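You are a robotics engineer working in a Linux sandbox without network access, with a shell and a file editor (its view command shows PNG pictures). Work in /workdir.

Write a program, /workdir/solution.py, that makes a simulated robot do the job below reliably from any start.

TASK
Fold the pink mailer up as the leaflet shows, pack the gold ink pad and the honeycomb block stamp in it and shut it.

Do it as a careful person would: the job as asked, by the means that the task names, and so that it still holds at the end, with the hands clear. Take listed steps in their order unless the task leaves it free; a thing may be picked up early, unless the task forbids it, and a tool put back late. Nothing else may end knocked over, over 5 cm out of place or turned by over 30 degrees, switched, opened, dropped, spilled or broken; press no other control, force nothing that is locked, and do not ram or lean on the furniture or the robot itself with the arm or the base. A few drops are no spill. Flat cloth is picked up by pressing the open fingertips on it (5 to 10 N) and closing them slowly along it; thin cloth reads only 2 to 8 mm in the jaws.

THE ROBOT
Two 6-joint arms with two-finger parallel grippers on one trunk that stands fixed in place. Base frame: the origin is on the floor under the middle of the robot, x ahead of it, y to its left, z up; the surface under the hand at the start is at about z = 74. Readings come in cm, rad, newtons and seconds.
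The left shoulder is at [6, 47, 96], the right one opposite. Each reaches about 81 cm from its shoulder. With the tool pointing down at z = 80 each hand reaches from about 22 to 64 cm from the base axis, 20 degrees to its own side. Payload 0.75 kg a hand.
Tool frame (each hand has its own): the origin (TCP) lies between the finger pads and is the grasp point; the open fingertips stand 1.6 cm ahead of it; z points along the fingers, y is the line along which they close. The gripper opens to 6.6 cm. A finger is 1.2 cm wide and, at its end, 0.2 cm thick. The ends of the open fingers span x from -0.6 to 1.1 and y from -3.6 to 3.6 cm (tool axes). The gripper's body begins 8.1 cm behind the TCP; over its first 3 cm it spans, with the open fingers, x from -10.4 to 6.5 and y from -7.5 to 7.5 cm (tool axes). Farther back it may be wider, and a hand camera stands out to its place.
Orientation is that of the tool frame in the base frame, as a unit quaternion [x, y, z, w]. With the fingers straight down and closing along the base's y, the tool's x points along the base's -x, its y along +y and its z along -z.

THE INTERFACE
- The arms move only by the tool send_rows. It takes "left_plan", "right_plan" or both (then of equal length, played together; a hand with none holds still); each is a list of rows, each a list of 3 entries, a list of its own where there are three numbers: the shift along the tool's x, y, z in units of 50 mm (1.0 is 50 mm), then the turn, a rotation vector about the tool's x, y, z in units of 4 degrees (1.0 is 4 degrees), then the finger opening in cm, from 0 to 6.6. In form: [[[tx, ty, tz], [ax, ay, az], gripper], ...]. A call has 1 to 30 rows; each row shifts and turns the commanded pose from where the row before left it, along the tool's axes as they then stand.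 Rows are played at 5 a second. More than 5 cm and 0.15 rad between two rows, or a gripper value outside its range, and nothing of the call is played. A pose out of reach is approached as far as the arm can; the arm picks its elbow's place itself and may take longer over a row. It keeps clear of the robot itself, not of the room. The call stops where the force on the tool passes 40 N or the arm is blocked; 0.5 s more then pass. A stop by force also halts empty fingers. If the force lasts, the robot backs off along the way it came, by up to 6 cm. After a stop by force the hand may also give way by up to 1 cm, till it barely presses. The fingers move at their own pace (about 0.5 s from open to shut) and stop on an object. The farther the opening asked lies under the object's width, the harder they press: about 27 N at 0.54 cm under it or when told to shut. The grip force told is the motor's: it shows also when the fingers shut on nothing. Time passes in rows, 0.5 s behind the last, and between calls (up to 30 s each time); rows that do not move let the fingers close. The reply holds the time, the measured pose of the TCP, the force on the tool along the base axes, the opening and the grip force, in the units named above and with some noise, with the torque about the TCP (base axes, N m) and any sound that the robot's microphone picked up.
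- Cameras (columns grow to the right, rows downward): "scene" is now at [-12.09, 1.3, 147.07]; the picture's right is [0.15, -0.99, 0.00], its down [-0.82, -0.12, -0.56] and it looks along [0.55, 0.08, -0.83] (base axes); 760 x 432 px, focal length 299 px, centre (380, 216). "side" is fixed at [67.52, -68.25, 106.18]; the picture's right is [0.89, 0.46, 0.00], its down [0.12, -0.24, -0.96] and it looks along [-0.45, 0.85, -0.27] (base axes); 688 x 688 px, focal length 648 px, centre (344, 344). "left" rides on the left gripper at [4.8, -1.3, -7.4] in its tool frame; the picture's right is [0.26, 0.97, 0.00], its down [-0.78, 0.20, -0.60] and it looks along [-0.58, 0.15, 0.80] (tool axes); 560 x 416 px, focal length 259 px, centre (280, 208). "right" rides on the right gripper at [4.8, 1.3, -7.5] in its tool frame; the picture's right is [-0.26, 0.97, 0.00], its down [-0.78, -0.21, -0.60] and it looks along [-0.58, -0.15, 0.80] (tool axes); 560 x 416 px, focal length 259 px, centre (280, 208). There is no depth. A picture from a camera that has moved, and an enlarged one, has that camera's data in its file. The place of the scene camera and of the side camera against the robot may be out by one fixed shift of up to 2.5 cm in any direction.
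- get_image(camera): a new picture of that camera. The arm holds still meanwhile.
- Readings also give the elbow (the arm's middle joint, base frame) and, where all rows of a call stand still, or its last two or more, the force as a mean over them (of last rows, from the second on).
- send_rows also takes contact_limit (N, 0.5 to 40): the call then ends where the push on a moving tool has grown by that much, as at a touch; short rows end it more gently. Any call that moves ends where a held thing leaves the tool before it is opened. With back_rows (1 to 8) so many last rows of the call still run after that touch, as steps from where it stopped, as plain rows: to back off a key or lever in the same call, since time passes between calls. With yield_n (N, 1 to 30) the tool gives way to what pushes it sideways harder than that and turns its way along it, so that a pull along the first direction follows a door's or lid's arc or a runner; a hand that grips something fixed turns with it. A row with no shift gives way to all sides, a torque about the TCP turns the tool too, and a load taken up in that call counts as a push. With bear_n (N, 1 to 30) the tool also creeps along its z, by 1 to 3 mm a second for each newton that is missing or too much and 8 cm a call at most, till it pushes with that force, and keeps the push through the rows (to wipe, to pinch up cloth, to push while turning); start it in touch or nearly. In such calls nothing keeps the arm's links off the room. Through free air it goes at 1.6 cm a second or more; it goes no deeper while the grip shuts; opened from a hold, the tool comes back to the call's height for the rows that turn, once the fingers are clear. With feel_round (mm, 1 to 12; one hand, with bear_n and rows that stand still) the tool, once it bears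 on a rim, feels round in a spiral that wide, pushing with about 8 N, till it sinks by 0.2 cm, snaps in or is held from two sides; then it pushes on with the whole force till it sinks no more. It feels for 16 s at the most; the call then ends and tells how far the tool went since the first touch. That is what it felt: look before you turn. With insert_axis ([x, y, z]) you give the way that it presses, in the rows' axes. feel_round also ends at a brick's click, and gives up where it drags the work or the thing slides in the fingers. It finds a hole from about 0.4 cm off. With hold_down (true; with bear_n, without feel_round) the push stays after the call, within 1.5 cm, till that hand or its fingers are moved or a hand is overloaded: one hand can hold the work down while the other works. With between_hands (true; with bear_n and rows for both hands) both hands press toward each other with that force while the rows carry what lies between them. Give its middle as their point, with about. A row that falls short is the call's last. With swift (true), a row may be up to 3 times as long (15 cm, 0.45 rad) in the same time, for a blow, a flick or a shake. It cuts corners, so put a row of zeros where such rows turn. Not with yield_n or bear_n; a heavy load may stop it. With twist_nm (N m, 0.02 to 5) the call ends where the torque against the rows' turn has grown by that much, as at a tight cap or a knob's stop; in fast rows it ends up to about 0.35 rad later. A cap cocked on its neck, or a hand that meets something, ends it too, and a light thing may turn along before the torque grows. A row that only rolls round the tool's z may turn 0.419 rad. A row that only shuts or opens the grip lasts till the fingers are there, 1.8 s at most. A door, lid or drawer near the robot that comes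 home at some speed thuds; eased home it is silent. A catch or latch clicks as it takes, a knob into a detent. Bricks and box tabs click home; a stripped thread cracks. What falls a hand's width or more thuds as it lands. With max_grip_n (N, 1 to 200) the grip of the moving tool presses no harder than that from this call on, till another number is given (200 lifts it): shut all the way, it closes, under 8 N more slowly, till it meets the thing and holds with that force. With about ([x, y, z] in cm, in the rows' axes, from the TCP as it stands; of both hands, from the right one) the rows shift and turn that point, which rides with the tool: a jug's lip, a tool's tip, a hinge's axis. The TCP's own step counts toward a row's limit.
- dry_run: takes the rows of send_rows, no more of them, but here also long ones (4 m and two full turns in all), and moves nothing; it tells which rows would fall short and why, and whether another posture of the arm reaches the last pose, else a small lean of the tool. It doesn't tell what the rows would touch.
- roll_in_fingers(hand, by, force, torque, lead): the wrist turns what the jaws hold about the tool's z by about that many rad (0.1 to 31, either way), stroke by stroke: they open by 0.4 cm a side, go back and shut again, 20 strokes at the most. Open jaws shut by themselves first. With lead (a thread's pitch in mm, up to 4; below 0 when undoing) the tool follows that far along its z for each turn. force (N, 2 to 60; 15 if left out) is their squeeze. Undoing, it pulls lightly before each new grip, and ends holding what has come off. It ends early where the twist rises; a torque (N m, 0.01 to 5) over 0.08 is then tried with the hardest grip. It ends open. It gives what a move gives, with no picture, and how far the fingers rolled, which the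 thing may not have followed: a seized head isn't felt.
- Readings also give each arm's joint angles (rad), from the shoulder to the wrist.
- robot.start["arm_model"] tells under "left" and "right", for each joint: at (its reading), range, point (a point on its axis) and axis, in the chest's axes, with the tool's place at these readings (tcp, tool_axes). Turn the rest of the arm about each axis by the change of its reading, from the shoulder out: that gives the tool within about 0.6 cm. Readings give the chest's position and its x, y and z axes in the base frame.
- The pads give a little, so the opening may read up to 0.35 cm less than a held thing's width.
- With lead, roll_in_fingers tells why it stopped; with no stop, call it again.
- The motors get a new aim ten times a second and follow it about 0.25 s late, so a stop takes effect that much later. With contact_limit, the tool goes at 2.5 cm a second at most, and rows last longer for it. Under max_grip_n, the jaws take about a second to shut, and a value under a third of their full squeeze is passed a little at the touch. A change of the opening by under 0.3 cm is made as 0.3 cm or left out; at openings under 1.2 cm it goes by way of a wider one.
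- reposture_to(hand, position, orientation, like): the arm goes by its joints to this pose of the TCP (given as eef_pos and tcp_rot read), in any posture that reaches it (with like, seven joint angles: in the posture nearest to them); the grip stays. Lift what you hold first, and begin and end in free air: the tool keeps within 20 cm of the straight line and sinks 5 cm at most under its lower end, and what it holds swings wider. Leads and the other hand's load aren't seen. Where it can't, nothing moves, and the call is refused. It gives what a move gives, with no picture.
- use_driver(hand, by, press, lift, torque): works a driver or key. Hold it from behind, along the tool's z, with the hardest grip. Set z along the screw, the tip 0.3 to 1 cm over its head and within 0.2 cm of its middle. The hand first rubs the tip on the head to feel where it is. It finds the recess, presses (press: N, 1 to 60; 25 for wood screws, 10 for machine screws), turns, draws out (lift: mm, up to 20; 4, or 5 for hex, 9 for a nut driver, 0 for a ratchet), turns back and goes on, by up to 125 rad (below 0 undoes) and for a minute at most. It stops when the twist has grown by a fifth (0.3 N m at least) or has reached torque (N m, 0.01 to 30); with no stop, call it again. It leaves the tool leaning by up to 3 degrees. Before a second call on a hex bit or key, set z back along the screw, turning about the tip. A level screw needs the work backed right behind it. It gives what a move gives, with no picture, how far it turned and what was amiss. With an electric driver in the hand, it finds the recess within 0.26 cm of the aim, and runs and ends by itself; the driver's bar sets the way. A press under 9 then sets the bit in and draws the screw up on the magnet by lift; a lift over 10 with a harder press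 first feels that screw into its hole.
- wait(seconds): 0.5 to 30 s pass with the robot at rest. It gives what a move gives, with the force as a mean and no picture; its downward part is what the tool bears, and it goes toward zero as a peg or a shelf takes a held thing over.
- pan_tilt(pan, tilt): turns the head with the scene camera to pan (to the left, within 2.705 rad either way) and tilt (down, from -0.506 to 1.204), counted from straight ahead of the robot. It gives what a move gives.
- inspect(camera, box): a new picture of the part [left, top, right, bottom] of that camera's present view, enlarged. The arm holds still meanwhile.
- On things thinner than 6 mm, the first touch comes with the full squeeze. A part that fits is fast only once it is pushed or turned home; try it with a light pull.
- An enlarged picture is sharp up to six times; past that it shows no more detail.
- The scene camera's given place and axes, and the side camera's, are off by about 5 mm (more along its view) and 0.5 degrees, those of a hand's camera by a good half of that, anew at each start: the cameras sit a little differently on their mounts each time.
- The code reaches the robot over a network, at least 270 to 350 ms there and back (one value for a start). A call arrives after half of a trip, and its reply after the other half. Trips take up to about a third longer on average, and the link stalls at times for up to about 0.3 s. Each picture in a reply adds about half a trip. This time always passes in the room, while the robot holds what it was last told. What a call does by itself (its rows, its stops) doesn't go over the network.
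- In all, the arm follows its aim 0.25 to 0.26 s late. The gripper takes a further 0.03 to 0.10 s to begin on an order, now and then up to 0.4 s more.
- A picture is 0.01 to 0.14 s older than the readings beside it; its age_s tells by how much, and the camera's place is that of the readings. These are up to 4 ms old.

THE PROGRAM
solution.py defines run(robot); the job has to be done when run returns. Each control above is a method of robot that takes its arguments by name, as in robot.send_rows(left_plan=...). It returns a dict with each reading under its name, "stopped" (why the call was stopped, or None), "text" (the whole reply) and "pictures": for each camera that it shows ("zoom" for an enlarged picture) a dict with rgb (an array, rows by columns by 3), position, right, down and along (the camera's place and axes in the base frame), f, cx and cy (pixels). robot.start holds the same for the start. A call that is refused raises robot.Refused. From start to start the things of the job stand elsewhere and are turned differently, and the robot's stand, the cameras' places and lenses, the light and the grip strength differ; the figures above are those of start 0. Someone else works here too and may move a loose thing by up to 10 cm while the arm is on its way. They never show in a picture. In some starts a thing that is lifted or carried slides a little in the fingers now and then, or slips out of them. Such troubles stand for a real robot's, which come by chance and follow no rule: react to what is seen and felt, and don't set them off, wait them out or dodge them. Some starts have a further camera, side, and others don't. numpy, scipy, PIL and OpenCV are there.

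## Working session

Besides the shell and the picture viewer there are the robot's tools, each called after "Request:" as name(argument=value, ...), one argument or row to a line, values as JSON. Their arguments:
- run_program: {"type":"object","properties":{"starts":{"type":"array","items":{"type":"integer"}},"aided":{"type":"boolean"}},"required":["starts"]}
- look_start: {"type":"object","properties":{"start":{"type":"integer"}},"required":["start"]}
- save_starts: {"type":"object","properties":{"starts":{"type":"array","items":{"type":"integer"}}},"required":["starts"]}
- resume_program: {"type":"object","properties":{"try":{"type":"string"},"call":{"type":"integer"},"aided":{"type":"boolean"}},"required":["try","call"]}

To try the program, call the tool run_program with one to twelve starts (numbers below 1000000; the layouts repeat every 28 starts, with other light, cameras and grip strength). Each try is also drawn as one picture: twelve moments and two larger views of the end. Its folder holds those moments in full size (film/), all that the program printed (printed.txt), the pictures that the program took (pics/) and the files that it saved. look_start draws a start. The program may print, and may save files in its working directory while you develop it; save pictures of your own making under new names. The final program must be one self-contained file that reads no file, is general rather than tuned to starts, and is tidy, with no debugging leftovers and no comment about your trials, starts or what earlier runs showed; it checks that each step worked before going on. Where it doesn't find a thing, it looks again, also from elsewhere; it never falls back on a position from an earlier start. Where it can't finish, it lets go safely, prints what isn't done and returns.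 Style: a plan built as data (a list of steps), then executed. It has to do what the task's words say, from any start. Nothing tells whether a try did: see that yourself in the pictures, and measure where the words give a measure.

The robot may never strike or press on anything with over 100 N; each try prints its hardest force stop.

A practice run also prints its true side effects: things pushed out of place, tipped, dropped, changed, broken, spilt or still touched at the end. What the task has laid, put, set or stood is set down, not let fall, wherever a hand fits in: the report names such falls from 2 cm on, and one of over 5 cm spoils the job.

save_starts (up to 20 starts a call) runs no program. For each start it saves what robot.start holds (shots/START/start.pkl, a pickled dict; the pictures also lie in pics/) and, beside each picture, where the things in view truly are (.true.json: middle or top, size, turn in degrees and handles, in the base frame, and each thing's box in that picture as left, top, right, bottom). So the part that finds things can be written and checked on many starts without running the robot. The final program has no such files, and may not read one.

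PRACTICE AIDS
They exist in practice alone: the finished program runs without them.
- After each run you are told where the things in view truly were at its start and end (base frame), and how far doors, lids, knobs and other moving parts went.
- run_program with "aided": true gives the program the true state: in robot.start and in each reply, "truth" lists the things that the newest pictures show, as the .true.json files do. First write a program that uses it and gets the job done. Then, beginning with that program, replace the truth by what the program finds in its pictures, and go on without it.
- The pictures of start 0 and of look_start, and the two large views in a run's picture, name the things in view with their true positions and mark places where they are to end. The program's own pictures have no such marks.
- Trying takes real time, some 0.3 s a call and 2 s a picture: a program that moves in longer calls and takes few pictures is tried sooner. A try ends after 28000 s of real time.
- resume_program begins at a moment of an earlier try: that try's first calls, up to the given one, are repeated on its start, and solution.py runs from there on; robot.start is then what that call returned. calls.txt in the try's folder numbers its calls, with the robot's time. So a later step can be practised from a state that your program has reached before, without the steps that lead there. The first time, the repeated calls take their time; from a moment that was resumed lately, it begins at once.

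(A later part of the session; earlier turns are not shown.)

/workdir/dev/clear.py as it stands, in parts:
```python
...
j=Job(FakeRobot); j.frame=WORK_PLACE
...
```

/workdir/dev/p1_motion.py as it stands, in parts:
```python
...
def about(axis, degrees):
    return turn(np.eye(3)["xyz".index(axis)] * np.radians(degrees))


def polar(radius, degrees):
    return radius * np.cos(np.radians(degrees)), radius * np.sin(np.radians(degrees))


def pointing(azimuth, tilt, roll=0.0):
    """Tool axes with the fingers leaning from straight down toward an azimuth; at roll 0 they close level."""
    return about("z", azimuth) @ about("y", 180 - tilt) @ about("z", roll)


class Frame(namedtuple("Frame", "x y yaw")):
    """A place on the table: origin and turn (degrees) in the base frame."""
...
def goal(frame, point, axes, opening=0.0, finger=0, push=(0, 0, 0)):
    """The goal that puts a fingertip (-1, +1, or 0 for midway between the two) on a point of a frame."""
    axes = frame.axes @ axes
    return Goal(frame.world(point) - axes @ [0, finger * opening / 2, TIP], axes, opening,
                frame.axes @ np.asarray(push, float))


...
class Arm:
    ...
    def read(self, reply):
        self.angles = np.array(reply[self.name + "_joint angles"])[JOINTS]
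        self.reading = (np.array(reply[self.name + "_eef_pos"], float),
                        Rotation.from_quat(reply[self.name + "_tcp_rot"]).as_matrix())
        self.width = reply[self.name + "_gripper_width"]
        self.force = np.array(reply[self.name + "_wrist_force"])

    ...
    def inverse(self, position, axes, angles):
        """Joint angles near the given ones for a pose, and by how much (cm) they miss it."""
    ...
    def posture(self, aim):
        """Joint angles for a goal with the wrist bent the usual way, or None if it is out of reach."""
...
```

```bash
cd /workdir/dev; cat p2_vision.py; cat hooks.py build.sh clear.py c2.py x4.py x5.py x6.py
```

```text
# ---------------------------------------------------------------- the mailer's shape
# Its frame: origin under the middle of the bottom panel, x toward the right side wall, y toward the lid.

CARD = 0.3
HALF_LENGTH, HALF_WIDTH, HEIGHT = 9.32, 5.9, 6.1      # between creases
EAR_X, EAR_END = 9.0, 14.4
TOP_X, INNER_X, SIDE_END = 15.43, 16.11, 21.97
WING_X, WING_END = 8.2, 13.35
LID_Y, TUCK_Y, TUCK_END = 12.0, 23.46, 28.75


def mirrored(half):
    """A polygon from its right half."""
    return np.array(list(half) + [(-x, y) for x, y in half[::-1] if x], float)


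FRONT_EDGE = [(0, -10.87), (0.54, -11.01), (0.94, -11.41), (1.08, -11.95), (EAR_X, -11.95)]
EAR_EDGE = [(EAR_X, 6.1), (14.1, 6.15), (EAR_END, 6.45), (EAR_END, 10.25), (12.0, 11.55), (EAR_X, 11.8)]
WING_EDGE = [(WING_X, 12.25), (9.35, 12.6), (10.75, 13.5), (12.15, 15.25), (WING_END, 17.3), (WING_END, 21.1),
             (WING_X, 22.9)]
TUCK_EDGE = [(7.75, TUCK_Y), (7.75, 27.0), (7.3, 28.2), (6.1, TUCK_END)]
SIDE_EDGE = [(15.42, 6.02), (15.42, 5.67), (16.1, 5.67), (SIDE_END, 5.38)]
OUTLINE = mirrored(FRONT_EDGE + [(x, -y) for x, y in EAR_EDGE[:0:-1]] + [(x, -y) for x, y in SIDE_EDGE]
                   + SIDE_EDGE[::-1] + EAR_EDGE[1:] + WING_EDGE + [(WING_X, TUCK_Y)] + TUCK_EDGE)
SLOTS = [np.array([(-0.22, -1.22), (-0.22, 1.22), (0.22, 1.22), (0.22, -1.22)]) + (x, y)
         for x in (-8.68, 8.68) for y in (-3.12, 3.12)]


def flap_table():
    """For each flap: its parent, a point of its crease, the crease's direction, and its outline when flat."""
    def band(half, near, far):
        return [(-half, near), (half, near), (half, far), (-half, far)]

    table = {"back": (None, (0, HALF_WIDTH), (1, 0), band(EAR_X, HALF_WIDTH, LID_Y)),
             "front": (None, (0, -HALF_WIDTH), (-1, 0), mirrored(FRONT_EDGE + [(EAR_X, -HALF_WIDTH)])),
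             "lid": ("back", (0, LID_Y), (1, 0), band(WING_X, LID_Y, TUCK_Y)),
             "tuck": ("lid", (0, TUCK_Y), (1, 0), mirrored(TUCK_EDGE))}
    for side in (-1, 1):
        for name, parent, x, outline in [
                ("back ear", "back", EAR_X, EAR_EDGE),
                ("front ear", "front", EAR_X, [(x, -y) for x, y in EAR_EDGE]),
                ("wing", "lid", WING_X, WING_EDGE),
                ("outer", None, HALF_LENGTH, [point[::-1] for point in band(6.02, HALF_LENGTH, TOP_X)]),
                ("top", ("outer", side), TOP_X, [point[::-1] for point in band(5.67, TOP_X, INNER_X)]),
                ("inner", ("top", side), INNER_X, [(INNER_X, -5.67), (SIDE_END, -5.38), (SIDE_END, 5.38),
                                                   (INNER_X, 5.67)])]:
            table[name, side] = (parent, (side * x, 0), (0, -side), np.array(outline) * (side, 1))
    return table


FLAPS = flap_table()
BOTTOM = np.array([(-1, -1), (1, -1), (1, 1), (-1, 1)]) * (HALF_LENGTH, HALF_WIDTH)


def hinged(folds):
    """For each flap the turn and shift that take it from flat to its place, with creases folded by these degrees."""
    places = {None: (np.eye(3), np.zeros(3))}
    for name, (parent, point, direction, _) in FLAPS.items():
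        axes, shift = places[parent]
        point = np.r_[point, CARD / 2]
        rotation = turn(np.r_[direction, 0] * np.radians(folds.get(name, 0)))
        places[name] = (axes @ rotation, axes @ (point - rotation @ point) + shift)
    return places


def panels(folds):
    """The corners of every panel (None: the bottom) in the mailer's frame."""
    return {name: lifted(FLAPS[name][3] if name else BOTTOM, CARD / 2) @ axes.T + shift
            for name, (axes, shift) in hinged(folds).items()}


def rim_points(polygons, spacing):
    """Points along anticlockwise polygons, and the outward direction at each."""
    points, outward = [], []
    for polygon in polygons:
        for a, b in zip(polygon, np.roll(polygon, -1, 0)):
            length = np.linalg.norm(b - a)
            count = int((length - 0.2) / spacing)
            for part in (np.arange(count) + 0.5) / max(count, 1):
                points.append(a + part * (b - a))
                outward.append(np.array([b[1] - a[1], a[0] - b[0]]) / length)
    return np.array(points), np.array(outward)


def lifted(points, height):
    return np.c_[points, np.full(len(points), height)]


RIM, RIM_OUTWARD = rim_points([OUTLINE] + SLOTS, 0.4)
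FIELD = np.mgrid[-26:26:0.9, -16:33:0.9].reshape(2, -1).T
FIELD_DEPTH = np.array([cv2.pointPolygonTest(OUTLINE.astype(np.float32), tuple(p), True) for p in FIELD])
FIELD, FIELD_SIDE = FIELD[np.abs(FIELD_DEPTH) < 4], np.sign(FIELD_DEPTH[np.abs(FIELD_DEPTH) < 4])


# ---------------------------------------------------------------- pictures

class Camera(namedtuple("Camera", "position axes f centre")):
    """A pinhole camera; the columns of `axes` are the picture's right, down and along."""

    @classmethod
    def of(cls, picture):
        axes = np.array([picture["right"], picture["down"], picture["along"]], float).T
        return cls(np.array(picture["position"], float), axes, picture["f"], np.array([picture["cx"], picture["cy"]]))

    def project(self, points):
        local = (points - self.position) @ self.axes
        return self.centre + self.f * local[..., :2] / np.maximum(local[..., 2:], 1e-3)

    def on_level(self, pixels, height):
        """The points at a height that show at these pixels."""
        rays = (np.asarray(pixels, float) - self.centre) / self.f @ self.axes[:, :2].T + self.axes[:, 2]
        return self.position + rays * (height - self.position[2]) / rays[..., 2:]

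    def moved(self, change, pivot):
        """Shifted by change[:3] and turned by change[3:] about a pivot."""
        rotation = turn(change[3:])
        return self._replace(position=rotation @ (self.position - pivot) + pivot + change[:3],
                             axes=rotation @ self.axes)


class Colours:
    """Where a picture shows pink card and where the wooden table."""

    def __init__(self, rgb):
        self.rgb = rgb
        smooth = cv2.GaussianBlur(rgb.astype(np.float32), (0, 0), 0.8) + 4
        red, blue = np.log(smooth[..., 0] / smooth[..., 1]), np.log(smooth[..., 2] / smooth[..., 1])
        self.light = smooth.mean(-1)
        self.pink = (red + blue > 0.2) & (red > 0.18) & (self.light > 45)
        self.wood = (red + blue < 0.05) & (red - blue > 0.25) & (self.light > 40)
        self.pinkness = smooth @ np.float32([1, -2, 1])

    def within(self, pixels, margin):
        return ((pixels > margin) & (pixels < np.array(self.rgb.shape[1::-1]) - margin)).all(-1)


def sample(image, pixels):
    return map_coordinates(image.astype(np.float32, copy=False), [pixels[..., 1] - 0.5, pixels[..., 0] - 0.5], order=1)


# Points of the blank's rim (its frame), where each was seen, and the direction across the rim in the picture.
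Sighting = namedtuple("Sighting", "points pixels across")


def sight_rim(colours, camera, frame, reach):
    """Find the flat blank's rim within `reach` pixels of where the camera should show it."""
    def shown(points):
        return camera.project(frame.world(lifted(points, CARD)))

    expected = shown(RIM)
    along = shown(RIM + 0.05 * RIM_OUTWARD[:, ::-1] * [-1, 1]) - expected
    across = along[:, ::-1] * [1, -1] / (np.linalg.norm(along, axis=1)[:, None] + 1e-9)
    across *= np.sign((across * (shown(RIM + 0.05 * RIM_OUTWARD) - expected)).sum(1))[:, None]
    steps = np.arange(-reach - 5, reach + 5.01, 0.5)
    lines = expected[:, None] + across[:, None] * steps[:, None]
    pink, wood, level = (sample(image, lines) for image in (colours.pink, colours.wood, colours.pinkness))
    found = np.full(len(RIM), np.nan)
    for i in np.flatnonzero(colours.within(expected, 4)):
        ends = [j for j in np.flatnonzero((pink[i, :-1] >= 0.5) & (pink[i, 1:] < 0.5))
                if 8 <= j < len(steps) - 10 and pink[i, j - 4:j].min() > 0.5 and wood[i, j + 1:j + 16].max() > 0.5]
        if ends:
            j = min(ends, key=lambda end: abs(steps[end]))
            half = (level[i, j - 7:j - 3].mean() + level[i, j + 3:j + 7].mean()) / 2
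            for k in range(j - 5, j + 5):
                if level[i, k] >= half > level[i, k + 1]:
                    found[i] = steps[k] + 0.5 * (level[i, k] - half) / (level[i, k] - level[i, k + 1])
                    break
    seen = ~np.isnan(found)
    return Sighting(lifted(RIM[seen], CARD), expected[seen] + across[seen] * found[seen, None], across[seen])


def misfit(sighting, camera, frame):
    return ((camera.project(frame.world(sighting.points)) - sighting.pixels) * sighting.across).sum(1)


def match_blank(colours, camera, frame, pivot, doubt):
    """The sighting of the flat blank by a camera whose place is in doubt by so much (3 shifts, 3 turns)."""
    votes = cv2.GaussianBlur(colours.pink.astype(np.float32) - colours.wood, (0, 0), 2)
    field = frame.world(lifted(FIELD, CARD))

    def conflict(guess):
        pixels = camera.moved(guess * doubt, pivot).project(field)
        agreement = sample(votes, pixels) * FIELD_SIDE
        return np.maximum(-agreement, 0).sum() - 0.03 * np.maximum(agreement, 0).sum() + 0.5 * guess @ guess

    guesses = sorted(np.random.default_rng(0).normal(size=(200, 6)), key=conflict)[:2] + [np.zeros(6)]
    guess = min((minimize(conflict, g, method="Powell", options={"xtol": 0.02, "ftol": 1e-3}) for g in guesses),
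                key=lambda result: result.fun).x
    for reach in (14, 8, 4, 3):
        sighting = sight_rim(colours, camera.moved(guess * doubt, pivot), frame, reach)
        if len(sighting.points) < 60:
            return None
        fit = least_squares(lambda g: np.r_[misfit(sighting, camera.moved(g * doubt, pivot), frame), 0.3 * g],
                            guess, loss="soft_l1" if reach > 4 else "cauchy", f_scale=max(0.5, reach / 6))
        guess = fit.x
    return sighting if np.median(np.abs(fit.fun[:-6])) < 0.8 else None


def search_blank(colours, camera):
    """Roughly where the flat blank lies, with its lid away from the robot, or None."""
    cells = np.mgrid[-5:95:0.5, -60:60:0.5].transpose(1, 2, 0)
    pixels = camera.project(np.concatenate([cells, np.full(cells.shape[:2] + (1,), TABLE)], -1))
    votes = sample(colours.pink.astype(np.float32) - colours.wood, pixels)
    best = (0, None)
    for yaw in np.arange(-165, -14, 3):
        shape = np.zeros((130, 130), np.float32)
        corners = (OUTLINE @ about("z", yaw)[:2, :2].T * 2 + 65)[:, ::-1]
        cv2.fillPoly(shape, [np.round(corners).astype(np.int32)], 1)
        scores = cv2.matchTemplate(votes, 2 * shape - cv2.dilate(shape, np.ones((9, 9))), cv2.TM_CCORR)
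        row, column = np.unravel_index(scores.argmax(), scores.shape)
        if scores.max() / shape.sum() > best[0]:
            best = (scores.max() / shape.sum(), Frame(*cells[row + 65, column + 65], yaw))
    return best[1] if best[0] > 0.6 else None


# ---------------------------------------------------------------- calibration

# A picture of the flat blank: by which arm's camera (None: the scene camera), at which joint readings, the camera
# as it was told, what it showed, and the number of the place where the blank lay.
View = namedtuple("View", "arm angles camera sighting place")


def hand_camera(arm, angles, told, offset, mount):
    """Where a hand's camera truly is."""
    read_tcp, read_axes, _ = arm.forward(angles)
    tcp, axes, _ = arm.forward(angles + offset)
    return told._replace(position=tcp + axes @ (read_axes.T @ (told.position - read_tcp) + mount[:3]),
                         axes=axes @ turn(mount[3:]) @ read_axes.T @ told.axes)


def calibrate(arms, views, places):
    """Set the arms' joint offsets and camera mounts; give the scene camera's error and the blank's places."""
    doubt = np.r_[np.tile(np.r_[np.radians([1.5, 0.7, 0.7, 3, 2, 3]), [0.3] * 3, [0.005] * 3], 2),
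                  [1.5] * 3, [0.009] * 3, np.tile([3, 3, 5], len(places))]

    def unpack(guess):
        values = guess * doubt
        return (dict(zip(arms, values[:24].reshape(2, 2, 6))), values[24:30],
                [Frame(*(change + place)) for change, place in zip(values[30:].reshape(-1, 3), places)])

    def misfits(guess):
        errors, scene, frames = unpack(guess)
        cameras = [hand_camera(v.arm, v.angles, v.camera, *errors[v.arm]) if v.arm
                   else v.camera.moved(scene, v.camera.position) for v in views]
        return np.concatenate([misfit(v.sighting, camera, frames[v.place])[::2] for v, camera in zip(views, cameras)]
                              + [1.5 * guess])

    fit = least_squares(misfits, np.zeros(len(doubt)), loss="soft_l1", max_nfev=25, ftol=1e-4)
    errors, scene, frames = unpack(fit.x)
    for arm in arms:
        arm.target = arm.target + errors[arm][0] - arm.offset
        arm.offset, arm.mount = errors[arm]
    return scene, frames, np.median(np.abs(fit.fun))


# ---------------------------------------------------------------- dev hooks
import pickle, base64, zlib, traceback
np.set_printoptions(precision=2, suppress=True, linewidth=200)
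SHORT={'front wall':'F','back wall':'B','lid':'lid','tuck flap':'tuck'}
for _s in ('left','right'):
    for _k,_v in {'front ear':'fe','back ear':'be','outer wall':'out','wall top':'top','inner wall':'in','lid wing':'wing'}.items(): SHORT[_s+' '+_k]=_s[0].upper()+_v
SHOWN={}
class Spy:
    def __init__(s,robot,calls): s._r=robot; s.start=robot.start; s.Refused=robot.Refused; s.calls=calls; s.last=robot.start; s.truth={}; s.log=[]; s.fresh=set(); s.note(robot.start); s.job=None
    def note(s,r):
        if r.get('truth'): s.fresh=set()
        for t in r.get('truth') or []: s.truth[t['name']]=t; s.fresh.add(t['name'])
    def __getattr__(s,n):
        f=getattr(s._r,n)
        def call(**k):
            r=f(**k); s.calls+=1; s.note(r); s.last=r
            if n=='send_rows':
                known=('t:','chest','head','stops so')+tuple(h+k for h in ('left_','right_') for k in ('eef','tcp','wrist','gripper','joint','elbow'))+('left joints allow','right joints allow')
                extra=[l for l in r['text'].split('\n') if not l.startswith(known) and 'joints allow' not in l]
                if extra: print('  [%d]'%s.calls,' / '.join(extra)[:300])
                s.log.append({a.name:(a.command,a.target.copy(),a.offset.copy(),a.lead.copy(),a.push.copy(),r[a.name+'_joint angles'],r[a.name+'_wrist_force'],r[a.name+'_wrist_torque']) for a in s.job.rig.arms})
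            return r
        return call
def tframe(j):
    T=j.robot.truth; m=T['pink mailer']; yaw=m['yaw']
    ps={'left outer wall':(-9.32,0),'right outer wall':(9.32,0),'front wall':(0,-5.9),'back wall':(0,5.9)}
    A=[(ps[k],T['pink mailer '+k]['pivot'][:2]) for k in ps if 'pink mailer '+k in j.robot.fresh]+[((0,0),m['centre'][:2])]
    a=np.array([x[0] for x in A],float); b=np.array([x[1] for x in A])
    if len(A)>2:
        a0,b0=a-a.mean(0),b-b.mean(0); y=np.degrees(np.arctan2((a0[:,0]*b0[:,1]-a0[:,1]*b0[:,0]).sum(),(a0*b0).sum())); yaw=np.clip(y,yaw-.5,yaw+.5)
    return Frame(*(b-a@about('z',yaw)[:2,:2].T).mean(0),yaw)
def tie(j): j.tied=np.subtract(j.frame,tframe(j))
def sync(j): j.frame=Frame(*(np.add(tframe(j),j.tied)))
def ang(j,k): return next(j.robot.truth['pink mailer '+n]['now'] for n,v in SHORT.items() if v==k)
def st(j,tag='',arms=(),finger=0):
    R=j.robot; m=R.truth.get('pink mailer')
    h=' '.join('%s%s=%d'%(SHORT[n[12:]],'' if n in R.fresh else '?',round(t['now'])) for n,t in sorted(R.truth.items()) if 'now' in t and n[12:] in SHORT and (abs(t['now']-SHOWN.get(n,0))>=1.5 or tag=='all') and not SHOWN.update({n:t['now']}))
    s=' '.join('%s%s e%s F%s w%.2f'%(a.name[0],np.round(j.frame.local(a.fingertip(finger*a.side)),1),np.round(j.frame.axes.T@(a.pose()[0]-a.aim().position),1),np.round(j.frame.axes.T@a.force).astype(int),a.width) for a in arms)
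    print('%d %s |'%(R.calls,tag),h,'|',m and '%s %s %s %d t%d'%(*m['centre'],m['yaw'],m['tilt']),s)
def snap(j,q=(0,0,4),half=16,cam='scene'):
    c=j.overview if cam=='scene' else j.side_cam; p=j.frame.world(q); u,v=c.project(p); hw=half*c.f/((p-c.position)@c.axes[:,2]); W,H=2*c.centre; hh=hw*H/W
    j.robot.inspect(camera=cam,box=[max(0,int(u-hw)),max(0,int(v-hh)),min(int(W),int(u+hw)),min(int(H),int(v+hh))])
class P_(pickle.Pickler):
    def persistent_id(s,o): return 'robot' if isinstance(o,Spy) else None
    def reducer_override(s,o):
        return NotImplemented
def plain(o,arms):
    if isinstance(o,Arm): return ('@arm',o.name)
    if isinstance(o,tuple) and hasattr(o,'_fields'): return ('@nt',type(o).__name__,[plain(x,arms) for x in o])
    if isinstance(o,list): return [plain(x,arms) for x in o]
    if isinstance(o,dict): return {k:plain(x,arms) for k,x in o.items()}
    return o
def unplain(o,j):
    if isinstance(o,tuple) and len(o) and isinstance(o[0],str):
        if o[0]=='@arm': return getattr(j.rig,o[1])
        if o[0]=='@nt': return globals()[o[1]](*[unplain(x,j) for x in o[2]])
    if isinstance(o,list): return [unplain(x,j) for x in o]
    if isinstance(o,dict): return {k:unplain(x,j) for k,x in o.items()}
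    return o
def save(j,name):
    d=dict(calls=j.robot.calls,truth=j.robot.truth,start={k:v for k,v in j.robot.start.items() if k not in('pictures','truth')},
           job=plain({k:v for k,v in vars(j).items() if k not in('robot','rig')},None),arms=[dict(vars(a)) for a in j.rig.arms])
    pickle.dump(d,open('st_%s.pkl'%name,'wb')); print('SAVED',name,'call',j.robot.calls); st(j,'all')
def begin(robot):
    d=pickle.loads(zlib.decompress(base64.b64decode(STATE))) if STATE else None
    R=Spy(robot,d['calls'] if d else 0)
    if d: R.start=d['start']; R.truth={**d['truth'],**R.truth}
    j=Job(R); R.job=j
    if d:
        for a,v in zip(j.rig.arms,d['arms']): vars(a).update(v)
        vars(j).update(unplain(d['job'],j))
    elif 'side' in robot.start['pictures']: j.side_cam=Camera.of(robot.start['pictures']['side'])
    return j
def run(robot):
    j=begin(robot)
    try: experiment(j)
    except Failed as e: print('FAILED',str(e)[:300],[(f.name,f.lineno) for f in traceback.extract_tb(e.__traceback__)][1:])
    except Exception: print(traceback.format_exc()[-900:])
    pickle.dump(j.robot.log,open('log.pkl','wb'))
def step(j,arm,goals,tag,speed=5,finger=0,**k):
    for i,g in enumerate(goals):
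        j.rig.move({arm:[g]},speed,**k); st(j,'%s.%d'%(tag,i),[arm],finger)
def hold(j,s,x,y,az,tilt,roll=0,force=12,opening=0):
    a=j.rig.arm(s); j.rig.swing({a:j.at(s,x,y,12,az,tilt,roll,opening)})
    j.rig.move({a:[j.at(s,x,y,2,az,tilt,roll,opening),j.at(s,x,y,0.4+0.6*np.sin(np.radians(tilt))*(roll==0),az,tilt,roll,opening,push=(0,0,-force))]},6); st(j,'hold',[a])
def both(j,q,half):
    snap(j,q,half); snap(j,q,half,'side')
def verbose(j,finger=0):
    mv=j.rig.move
    def move(paths,*a,**k):
        import sys
        f=sys._getframe(1)
        if f.f_code.co_name=='go': f=f.f_back
        try: mv(paths,*a,**k)
        finally: st(j,f.f_code.co_name,list(paths),j.finger)
    j.rig.move=move; j.finger=finger
#!/bin/bash
# build.sh experiment.py [state.pkl]
cd /workdir/dev
cat p[0-9]_*.py hooks.py $1 > ../solution.py
if [ -n "$2" ]; then python3 -c "
import zlib,base64,pickle,sys
b=open('/workdir/runs/$2','rb').read(); print('STATE=%r'%base64.b64encode(zlib.compress(b)).decode()); print('resume at call',pickle.loads(b)['calls'],file=sys.stderr)" >> ../solution.py; else echo "STATE=None" >> ../solution.py; fi
python3 -m py_compile ../solution.py
import pickle,numpy as np
for f in ('p1_motion.py','p2_vision.py','p3_job.py'): exec(open('/workdir/dev/'+f).read())
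np.set_printoptions(precision=1,suppress=True,linewidth=200)
class FakeRobot: start=pickle.load(open('/workdir/shots/3/start.pkl','rb'))
j=Job(FakeRobot); j.frame=WORK_PLACE
def box(x0,x1,y0,y1,h0,h1):
    g=np.stack(np.meshgrid(*[np.linspace(a,b,max(2,int(abs(b-a)/.6)+1)) for a,b in ((x0,x1),(y0,y1),(h0,h1))]),-1).reshape(-1,3); return g
def hand(o,side):
    P={}
    for f in (-1,1):
        pts=[]
        for h in np.arange(0,9.1,.3):
            hh=min(h,6.3); pts.append(box(-.6-.29*hh,.6+.29*hh,f*(o/2+max(0,hh-2)*.13),f*(o/2+.2+.36*hh),h,h))
        P['f%+d'%f]=np.vstack(pts)
    P['rail']=box(-2,2,-7.5,7.5,9.1,12); P['cam']=box(2,6.3,side*1.3-1,side*1.3+1,9.1,11.4)
    P['dummy']=np.vstack([box(-4,-7,-1.5,1.5,13,15.5),box(-7,-10,-2.5,2.5,12,15.5),box(-9,-11.5,-2.5,2.5,11.3,14)]); P['wrist']=box(-4,2,-3,3,12,24)
    return {k:v*[1,1,-1]+[0,0,TIP] for k,v in P.items()}
def cloud(g,side): return {k:j.frame.local(v@g.axes.T+g.position) for k,v in hand(g.opening,side).items()}
def check(tag,goals,folds,lim=1.0):
    from scipy.spatial import cKDTree
    pl=hinged(folds); out=[]; C={s:cloud(g,s) for s,g in goals.items()}
    for s,g in goals.items():
        q=j.rig.arm(s).posture(g); out.append('%s q=%s'%('LR'[s>0],None if q is None else np.round(np.degrees(q)).astype(int)))
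        for k,p in C[s].items():
            if p[:,2].min()<lim and k[0]!='f': out.append('%s/table %.1f'%(k,p[:,2].min()))
            w=j.frame.world(p); d=np.hypot(np.maximum(w[:,0]-18,0),np.maximum(w[:,2]-83.3,0)).min()
            if d<lim+.5: out.append('%s/deck %.1f'%(k,d))
            for n,(A,t) in pl.items():
                if n is None: continue
                l=(p-t)@A; near=l[np.abs(l[:,2]-.15)<lim+.2]; poly=np.float32(FLAPS[n][3])
                if len(near):
                    d=np.array([np.hypot(max(0,-cv2.pointPolygonTest(poly,(float(x),float(y)),True)),z-.15) for x,y,z in near])-.15
                    if d.min()<lim:
                        ins=np.array([cv2.pointPolygonTest(poly,(float(x),float(y)),False)>0 for x,y,z in near]); z=near[ins,2]-.15
                        thru=len(z) and z.min()<-.3 and z.max()>.3
                        out.append('%s/%s %s'%(k,n if isinstance(n,str) else n[0]+'LR'[n[1]>0],'THRU' if thru else '%.1f'%d.min()))
    if len(C)==2:
        d=cKDTree(np.vstack(list(C[1].values()))).query(np.vstack(list(C[-1].values())))[0].min()
        out.append('hands %.1f'%d)
    print(tag,'|',', '.join(out))
exec(open('clear.py').read())
j.frame=Frame(36.3,-1.2,-92)
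for a in (90,114,135,166): check(str(a),{1:j.wall_grip(a,0.3)},{'back':a},.7)
j.frame=WORK_PLACE
for a in (140,168): check(str(a),{-1:j.at(-1,1,2,.4,90,14,180,6.6),1:j.wall_finger(-1,7.5,a,0,4.5)},{'back':78,'front':a},.5)
def experiment(j):
    R=j.rig.right; L=j.rig.left; verbose(j,-1)
    j.hold(-1,-3,-8.3,180,0,180,5); sync(j)
    j.flatten_ear(1); j.crease_back_wall(); j.rise([R,L],12); sync(j); save(j,'back')
    j.hold(-1,0,-2.5,90,8,180); sync(j)
    j.drag(-1,WORK_PLACE); j.rise([L],12); sync(j)
    j.hold(-1,2,2,90,14,180); sync(j)
    j.pry(1,-8.6,EAR_END,EAR_X,50); sync(j)
    j.lift_wall(-1); sync(j)
    j.flatten_ear(-1); j.crease_front_wall()
    j.park(); sync(j); save(j,'walls'); both(j,(0,4,8),20)
def experiment(j):
    R=j.rig.right; L=j.rig.left; verbose(j,0)
    for s in (1,-1):
        j.hold(-s,1.5,0,180,12,180,4); sync(j)
        j.fold_ear(s,1,64); sync(j)
        j.fold_ear(s,-1,77); j.park(); sync(j)
    save(j,'ears'); both(j,(0,4,8),20)
    j.hold(-1,3,-2,180,18,180,2); sync(j); j.finger=-1
    j.raise_side(1); sync(j); save(j,'raised'); both(j,(8,0,6),18)
def experiment(j):
    R=j.rig.right; L=j.rig.left; verbose(j,-1); st(j,'all')
    g=j.roll_fingers(1,35,20); X=j.frame.axes[:,0]
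    j.rig.swing({R:g._replace(position=g.position+4.5*X+5*UP)})
    j.go(1,[g._replace(position=g.position+3*X),g],6)
    j.go(1,[j.roll_fingers(1,*a) for a in ((45,25),(60,35),(72,45))],4)
    for a in ((78,60),(80,75),(82,90),(83,110),(84,130),(86,150),(88,170),(90,180)):
        g=j.roll_fingers(1,*a); j.go(1,[g._replace(push=-UP*np.interp(a[1],(60,110,180),(0,5,5)))],3)
        if a[1] in (130,180): both(j,(8,0,4),12)
    j.go(1,[R.aim()._replace(opening=0)],3); j.rig.pause(1); st(j,'p',[R],-1); both(j,(8,0,4),12)
    j.go(1,[R.aim()._replace(opening=3)],3); j.rise([R],12); st(j,'all');  both(j,(8,0,4),12)
```

View /workdir/start0/pics/000_scene.png

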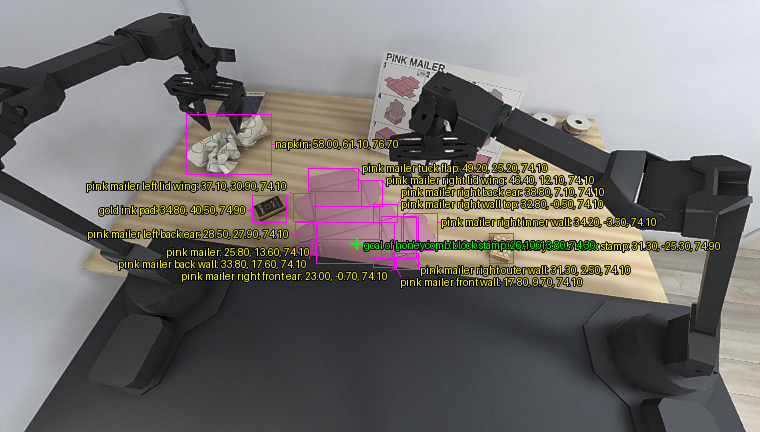

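```bash
cd /workdir/runs; ls 029_start3 029_start3/pics 024_start3/pics 023_start3/pics | head -60; cat 029_start3/printed.txt | cut -c1-220; cat 024_start3/printed.txt | cut -c1-220
```

```text
023_start3/pics:
258_zoom.json
258_zoom.png
259_zoom.json
259_zoom.png
279_zoom.json
279_zoom.png
280_zoom.json
280_zoom.png

029_start3:
calls.txt
film
film.png
log.pkl
printed.txt
solution.py
107 hold | B=31 Rbe=20 | 36.5 -0.8 74.2 -91 t0 l[  2.7 -10.9   0.4] e[-0.3 -0.1  0.1] F[ 0  1 29] w4.99
111 flatten_ear | B=36 Rbe=33 | 36.5 -0.6 74.2 -90 t0 r[ 7.9 10.6  2.2] e[ 0.7  0.7 -0.1] F[ 7 -6  3] w4.51
113 flatten_ear | B=77 F=6 Rbe=3 | 36.5 -0.6 74.8 -90 t6 r[7.7 6.6 4.5] e[ 0.5  0.3 -0.1] F[-3 11 -4] w0.72
  [115] left_mean force: [-0.64, 3.31, 28.57] / right_mean force: [-0.48, -6.44, 0.16]
115 crease_back_wall | B=83 | 36.5 -0.6 74.7 -90 t5 r[7.7 6.3 4.3] e[ 0.7  0.1 -0.3] F[7 0 0] w0.22
117 crease_back_wall | B=111 F=0 Rwing=-8 | 36.3 -1.0 74.1 -91 t0 r[8.3 4.8 3. ] e[ 1.2  0.6 -1.1] F[-2 11  4] w0.22
119 crease_back_wall | Rbe=-2 Rwing=-10 | 36.0 -0.6 74.1 -94 t0 l[-21.  -10.7   3.2] e[ 0.   0.1 -0.1] F[ 5  4 -3] w4.99
119 crease_back_wall |  | 36.0 -0.6 74.1 -94 t0 r[8.1 4.2 3. ] e[ 1.  -0.1 -1.1] F[0 5 8] w0.22
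FAILED the right hand cannot reach [39. -9. 79.] [('experiment', 863), ('crease_back_wall', 707), ('go', 636), ('move', 857), ('move', 225)]
237 all | B=59 F=68 Lbe=73 Lfe=77 Lin=0 Lwing?=0 Lout=0 Ltop=0 lid?=0 Rbe=73 Rfe=76 Rin=2 Rwing?=-5 Rout=35 Rtop=18 tuck?=0 | 40.4 -0.1 74.1 -93 t0 
239 experiment |  | 40.4 -0.1 74.1 -93 t0 r[21.7 -0.2 12.3] e[-0.1 -0.2  0. ] F[-4  6 -2] w6.41
FAILED the right hand cannot reach [ 39. -24.  82.] [('experiment', 843), ('go', 636), ('move', 836), ('move', 225)]ls: cannot access '029_start3/pics': No such file or directory
ls: cannot access '024_start3/pics': No such file or directory
```

```bash
cd /workdir/runs; for r in 025 026 027 028; do echo == $r; cut -c1-200 ${r}_start3/printed.txt | tail -22; ls ${r}_start3/pics 2>/dev/null | grep png | tr '\n' ' '; done
```

```text
== 025
237 all | B=59 F=68 Lbe=73 Lfe=77 Lin=0 Lwing?=0 Lout=0 Ltop=0 lid?=0 Rbe=73 Rfe=76 Rin=2 Rwing?=-5 Rout=35 Rtop=18 tuck?=0 | 40.4 -0.1 74.1 -93 t0 
241 experiment | Rin=13 Rout=24 Rtop=40 | 40.4 -0.1 74.1 -93 t0 r[17.2 -0.2  7.4] e[-0.1 -0.2  0.2] F[ 8 -5  4] w6.36
243 experiment | Rbe=83 Rfe=84 Rin=7 Rout=78 Rtop=31 | 40.4 -0.1 74.1 -93 t0 r[ 8.8  0.1 10.5] e[-0.2  0.1  0.2] F[ 5 -3  2] w6.38
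245 experiment | Rbe=98 Rfe=99 Rin=11 Rout=92 Rtop=37 | 40.4 -0.1 74.1 -93 t0 r[5.7 0.2 9.5] e[-0.2  0.1  0.3] F[ 5 -2  2] w6.07
247 experiment | Rbe=106 Rfe=109 Rin=15 Rout=96 Rtop=46 | 40.5 -0.1 74.1 -93 t0 r[4.6 0.2 8.3] e[-0.2  0.2  0.4] F[ 6 -4  4] w5.78
249 experiment | Rbe=108 Rfe=112 Rin=30 Rout=97 Rtop=43 | 40.5 -0.1 74.1 -93 t0 r[4.2 0.1 7.3] e[-0.3  0.1  0.4] F[ 6 -4  5] w5.50
253 experiment | Rfe=117 Rin=56 Rout=99 Rtop=31 | 40.5 -0.1 74.1 -93 t0 r[4.1 0.1 6.4] e[-0.7  0.1  1. ] F[ 5 -3  8] w4.82
255 experiment | B=60 F=67 Rfe=122 Rin=73 Rtop=19 | 40.5 -0.1 74.1 -93 t0 r[4.2 0.1 6. ] e[-1.   0.1  1.9] F[ 9 -6 18] w4.37
259 experiment | Rbe=110 Rfe=121 Rin=79 Rtop=15 | 40.5 -0.1 74.1 -93 t0 r[4.3 0.1 5.9] e[-1.5  0.1  2.8] F[ 12 -11  24] w4.03
261 experiment | F=65 Rfe=119 Rin=84 Rtop=11 | 40.5 -0.1 74.1 -93 t0 r[4.5 0.2 5.9] e[-2.1  0.2  3.4] F[ 4 -7 33] w3.84
263 experiment | Rfe=116 Rin=90 Rtop=7 | 40.5 -0.1 74.1 -93 t0 r[4.8 0.2 6. ] e[-2.3  0.1  3.6] F[-4 -1 25] w3.62
  [267] left_mean force: [-2.69, 4.05, 25.02] / right_mean force: [-4.1, 0.87, 26.17]
267 experiment | B=64 Rbe=107 Rfe=110 Rin=98 Rtop=4 | 40.5 -0.1 74.1 -93 t0 r[5.5 0.3 5.9] e[-1.9  0.2  3.5] F[ 2 -4 28] w3.07
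268 p |  | 40.5 -0.1 74.1 -93 t0 r[5.5 0.3 6. ] e[-1.9  0.3  3.6] F[ 1 -5 28] w2.98
  [272] left_mean force: [-2.41, 3.93, 25.08] / right_mean force: [-5.53, -1.7, 27.08]
272 experiment | B=67 F=67 Rbe=110 Rin=85 Rtop=22 | 40.5 -0.1 74.1 -93 t0 r[5.5 0.3 5.6] e[-1.8  0.3  3.3] F[ 1 -4 21] w3.17
274 rise | F=66 Rbe=76 Rfe=77 Rin=62 Rout=63 Rtop=18 | 40.5 -0.1 74.1 -93 t0 r[ 7.7 -0.1  9.9] e[ 0.1 -0.1 -0.5] F[-1  1 -4] w3.00
274 all | B=66 F=66 Lbe=73 Lfe=77 Lin?=0 Lwing?=0 Lout=0 Ltop=0 lid?=0 Rbe=76 Rfe=77 Rin=62 Rwing=-5 Rout=63 Rtop=18 tuck?=0 | 40.5 -0.1 74.1 -93 t0 
294_zoom.png 295_zoom.png 301_zoom.png 302_zoom.png 309_zoom.png 310_zoom.png 314_zoom.png 315_zoom.png 321_zoom.png 322_zoom.png == 026
237 all | B=59 F=68 Lbe=73 Lfe=77 Lin=0 Lwing?=0 Lout=0 Ltop=0 lid?=0 Rbe=73 Rfe=76 Rin=2 Rwing?=-5 Rout=35 Rtop=18 tuck?=0 | 40.4 -0.1 74.1 -93 t0 
241 experiment | Rin=12 Rout=24 Rtop=38 | 40.4 -0.1 74.1 -93 t0 r[17.4 -0.1  7.6] e[-0.1 -0.1  0.2] F[ 8 -5  4] w6.58
243 experiment | Rbe=81 Rfe=83 Rin=7 Rout=75 Rtop=30 | 40.4 -0.1 74.1 -93 t0 r[ 9.4 -0.  10.6] e[-0.1 -0.   0.2] F[ 7 -4  1] w6.29
245 experiment | Rbe=86 Rfe=87 Rin=9 Rout=84 Rtop=34 | 40.4 -0.1 74.1 -93 t0 r[ 7.4  0.1 10.1] e[-0.2  0.1  0.5] F[ 5 -3  3] w5.98
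247 experiment | Rbe=91 Rfe=89 Rin=13 Rout=87 Rtop=42 | 40.5 -0.1 74.1 -93 t0 r[6.7 0.1 8.9] e[-0.1  0.1  0.3] F[ 5 -5  4] w5.40
249 experiment | Rin=34 | 40.5 -0.1 74.1 -93 t0 r[6.3 0.1 7.7] e[-0.2  0.1  0.2] F[ 6 -3  6] w4.82
251 experiment | Rin=71 Rtop=30 | 40.5 -0.1 74.1 -93 t0 r[6.2 0.  6.4] e[-0.2  0.   0.2] F[ 4 -2  8] w4.30
253 experiment | Rin=84 Rout=89 Rtop=24 | 40.5 -0.1 74.1 -93 t0 r[6.  0.1 5.9] e[-0.5  0.1  0.9] F[ 6 -3 16] w3.72
257 experiment | B=61 Rin=101 Rtop=17 | 40.5 -0.1 74.1 -93 t0 r[6.4 0.2 5.4] e[-0.5  0.2  1.3] F[12 -9 23] w3.24
259 experiment | Rin=105 Rtop=15 | 40.5 -0.1 74.1 -93 t0 r[6.4 0.2 5.4] e[-0.9  0.2  2. ] F[ 12 -10  24] w3.00
261 experiment |  | 40.5 -0.1 74.1 -93 t0 r[6.4 0.2 5.4] e[-1.1  0.2  2.2] F[11 -7 24] w2.93
  [265] left_mean force: [-3.01, 4.45, 25.3] / right_mean force: [-7.9, -9.33, 23.59]
265 experiment |  | 40.5 -0.1 74.1 -93 t0 r[6.4 0.2 5.3] e[-1.1  0.1  2.1] F[ 9 -7 23] w2.93
266 p | Rfe=91 | 40.5 -0.1 74.1 -93 t0 r[6.4 0.2 5.3] e[-1.1  0.2  2.1] F[ 8 -8 24] w2.93
  [270] left_mean force: [-2.82, 4.07, 25.85] / right_mean force: [-5.1, -4.61, 21.02]
270 experiment | Rin=104 | 40.5 -0.1 74.1 -93 t0 r[6.  0.3 5.2] e[-1.3  0.2  1.9] F[ 1 -1 20] w3.43
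272 rise | Rbe=73 Rfe=77 Rin=62 Rout=52 Rtop=21 | 40.4 -0.2 74.1 -94 t0 r[ 7.3 -0.4 10. ] e[-0.2 -0.4 -0.5] F[-1  1 -4] w3.02
272 all | B=62 F=69 Lbe=73 Lfe=77 Lin?=0 Lwing?=0 Lout=0 Ltop=0 lid?=0 Rbe=73 Rfe=77 Rin=62 Rwing=-5 Rout=52 Rtop=21 tuck?=0 | 40.4 -0.2 74.1 -94 t0 
299_zoom.png 300_zoom.png 307_zoom.png 308_zoom.png 312_zoom.png 313_zoom.png 318_zoom.png 319_zoom.png == 027
105 hold | B=31 Rbe=20 | 36.6 -0.9 74.1 -91 t0 l[ 1.8 -3.6  0.6] e[ 0.1 -0.2 -0.2] F[-11  -6  26] w6.55
109 crease_wall | B=36 Rbe=32 | 36.6 -0.9 74.1 -91 t0 r[ 8.3 10.6  2.3] e[0.8 0.7 0. ] F[ 8 -5  3] w4.51
111 crease_wall | B=117 lid=-2 Rbe=-3 Rwing=-11 | 36.3 -1.2 74.1 -92 t0 r[8.1 3.8 3.9] e[ 0.5  0.4 -0.2] F[-2 10  4] w1.06
111 crease_wall |  | 36.3 -1.2 74.1 -92 t0 l[ 2.  -3.9  0.6] e[ 0.4 -0.4 -0.2] F[-7 -2 21] w6.55
FAILED the left hand cannot reach [37. 23. 79.] [('experiment', 849), ('crease_wall', 697), ('go', 636), ('move', 843), ('move', 225)]
== 028
107 hold | B=31 Rbe=20 | 36.5 -0.8 74.2 -91 t0 l[  3.1 -10.8   0.4] e[ 0.1 -0.   0.1] F[-1  1 24] w4.97
111 crease_wall | B=35 Rbe=32 | 36.5 -0.5 74.2 -90 t0 r[ 8.1 10.5  2.2] e[ 0.6  0.6 -0. ] F[ 6 -6  3] w4.51
113 crease_wall | B=118 Rbe=2 Rwing=-4 | 36.4 -0.7 74.1 -91 t0 r[8.8 4.3 3.4] e[ 1.2  0.9 -0.8] F[ 0 11  1] w1.20
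115 crease_wall | B=81 Rbe=0 Rwing=4 | 33.1 0.8 74.1 -97 t0 l[-21.   -9.9   4.2] e[ 0.  -0.1 -0.1] F[ 4  4 -4] w4.99
115 crease_wall |  | 33.1 0.8 74.1 -97 t0 r[7.8 2.4 3.1] e[ 0.3 -0.9 -1. ] F[-1  3  1] w1.10
FAILED the right hand cannot reach [ 37. -10.  77.] [('experiment', 849), ('crease_wall', 699), ('go', 636), ('move', 843), ('move', 225)]
```

```bash
cd /workdir; python3 dev/mont.py dev/m1.png 2 640 runs/026_start3/pics/307_zoom.png runs/026_start3/pics/308_zoom.png runs/026_start3/pics/318_zoom.png runs/026_start3/pics/319_zoom.png; cat dev/mont.py
```

```text
import sys,glob
from PIL import Image,ImageDraw
# usage: mont.py out cols width files...
out,cols,w=sys.argv[1],int(sys.argv[2]),int(sys.argv[3]); fs=sys.argv[4:]
ims=[Image.open(f).convert('RGB') for f in fs]
ims=[i.resize((w,int(i.height*w/i.width)),Image.LANCZOS) for i in ims]
rows=[ims[k:k+cols] for k in range(0,len(ims),cols)]
W=Image.new('RGB',(w*cols,sum(max(i.height for i in r) for r in rows)))
y=0;n=0
for r in rows:
    for k,i in enumerate(r):
        W.paste(i,(k*w,y)); ImageDraw.Draw(W).text((k*w+3,y+3),fs[n].split('/')[-1][:-4],fill=(255,255,0)); n+=1
    y+=max(i.height for i in r)
W.save(out)
```

View /workdir/dev/m1.png

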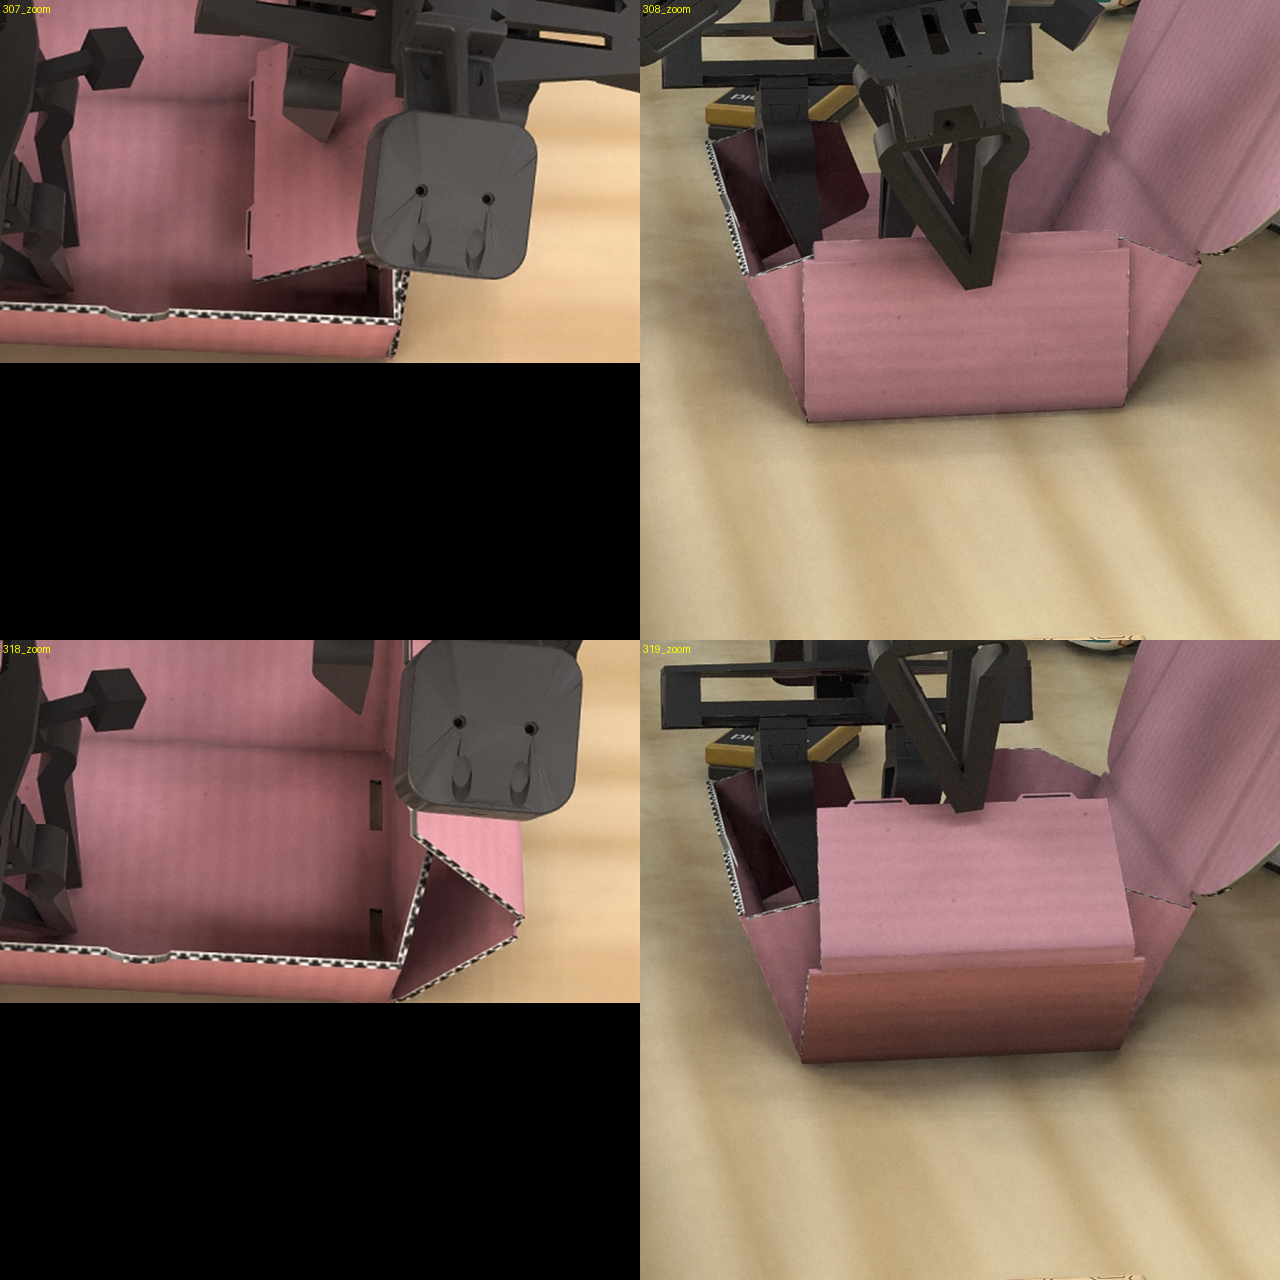

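```bash
cd /workdir/dev; cat > c2.py <<'E'
exec(open('clear.py').read())
R=j.rig.right
for fr in (Frame(37,0,-90),Frame(37,8,-90),Frame(37,-8,-90),Frame(37,0,-80),Frame(37,0,-100)):
    j.frame=fr; print(fr)
    q=None
    R.limits=np.array([[-4,4.]]*6)
    for t in (50,58):
      out=[]
      for s in (0,15,25,35,45):
        y,z=polar(4.4,90+s); g=goal(j.frame,(7.5,5.9+y,z+.15),about('x',s)@pointing(180,t),0)
        q=R.posture(g) if s==0 else R.inverse(g.position,g.axes,q)[0]
        out.append(str(np.round(np.degrees(q[3:])).astype(int)))
      print(t,' '.join(out))
E
python3 c2.py
```

```text
Frame(x=37, y=0, yaw=-90)
50 [  80   41 -123] [ 104   33 -155] [ 126   32 -182] [ 146   37 -207] [ 160   45 -226]
58 [  92   47 -135] [ 110   43 -164] [ 125   43 -184] [ 138   47 -204] [ 149   53 -221]
Frame(x=37, y=8, yaw=-90)
50 [  76   37 -110] [  99   26 -142] [ 126   24 -174] [ 152   27 -205] [ 169   35 -227]
58 [  91   42 -125] [ 111   35 -155] [ 128   35 -179] [ 144   38 -201] [ 156   44 -219]
Frame(x=37, y=-8, yaw=-90)
50 [  79   46 -132] [ 101   39 -162] [ 119   40 -186] [ 137   45 -209] [ 150   54 -227]
58 [  88   53 -142] [ 104   49 -169] [ 117   50 -188] [ 129   54 -207] [ 138   61 -223]
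Frame(x=37, y=0, yaw=-80)
50 [  68   51 -117] [  86   40 -145] [ 103   37 -169] [ 123   38 -194] [ 139   44 -216]
58 [  78   55 -127] [  92   48 -153] [ 105   47 -173] [ 118   48 -193] [ 129   53 -211]
Frame(x=37, y=0, yaw=-100)
50 [  97   33 -132] [ 128   28 -170] [ 152   31 -197] [ 170   37 -218] [ 182   47 -229]
58 [ 110   42 -146] [ 132   40 -176] [ 147   43 -196] [ 160   48 -213] [ 169   55 -227]
```

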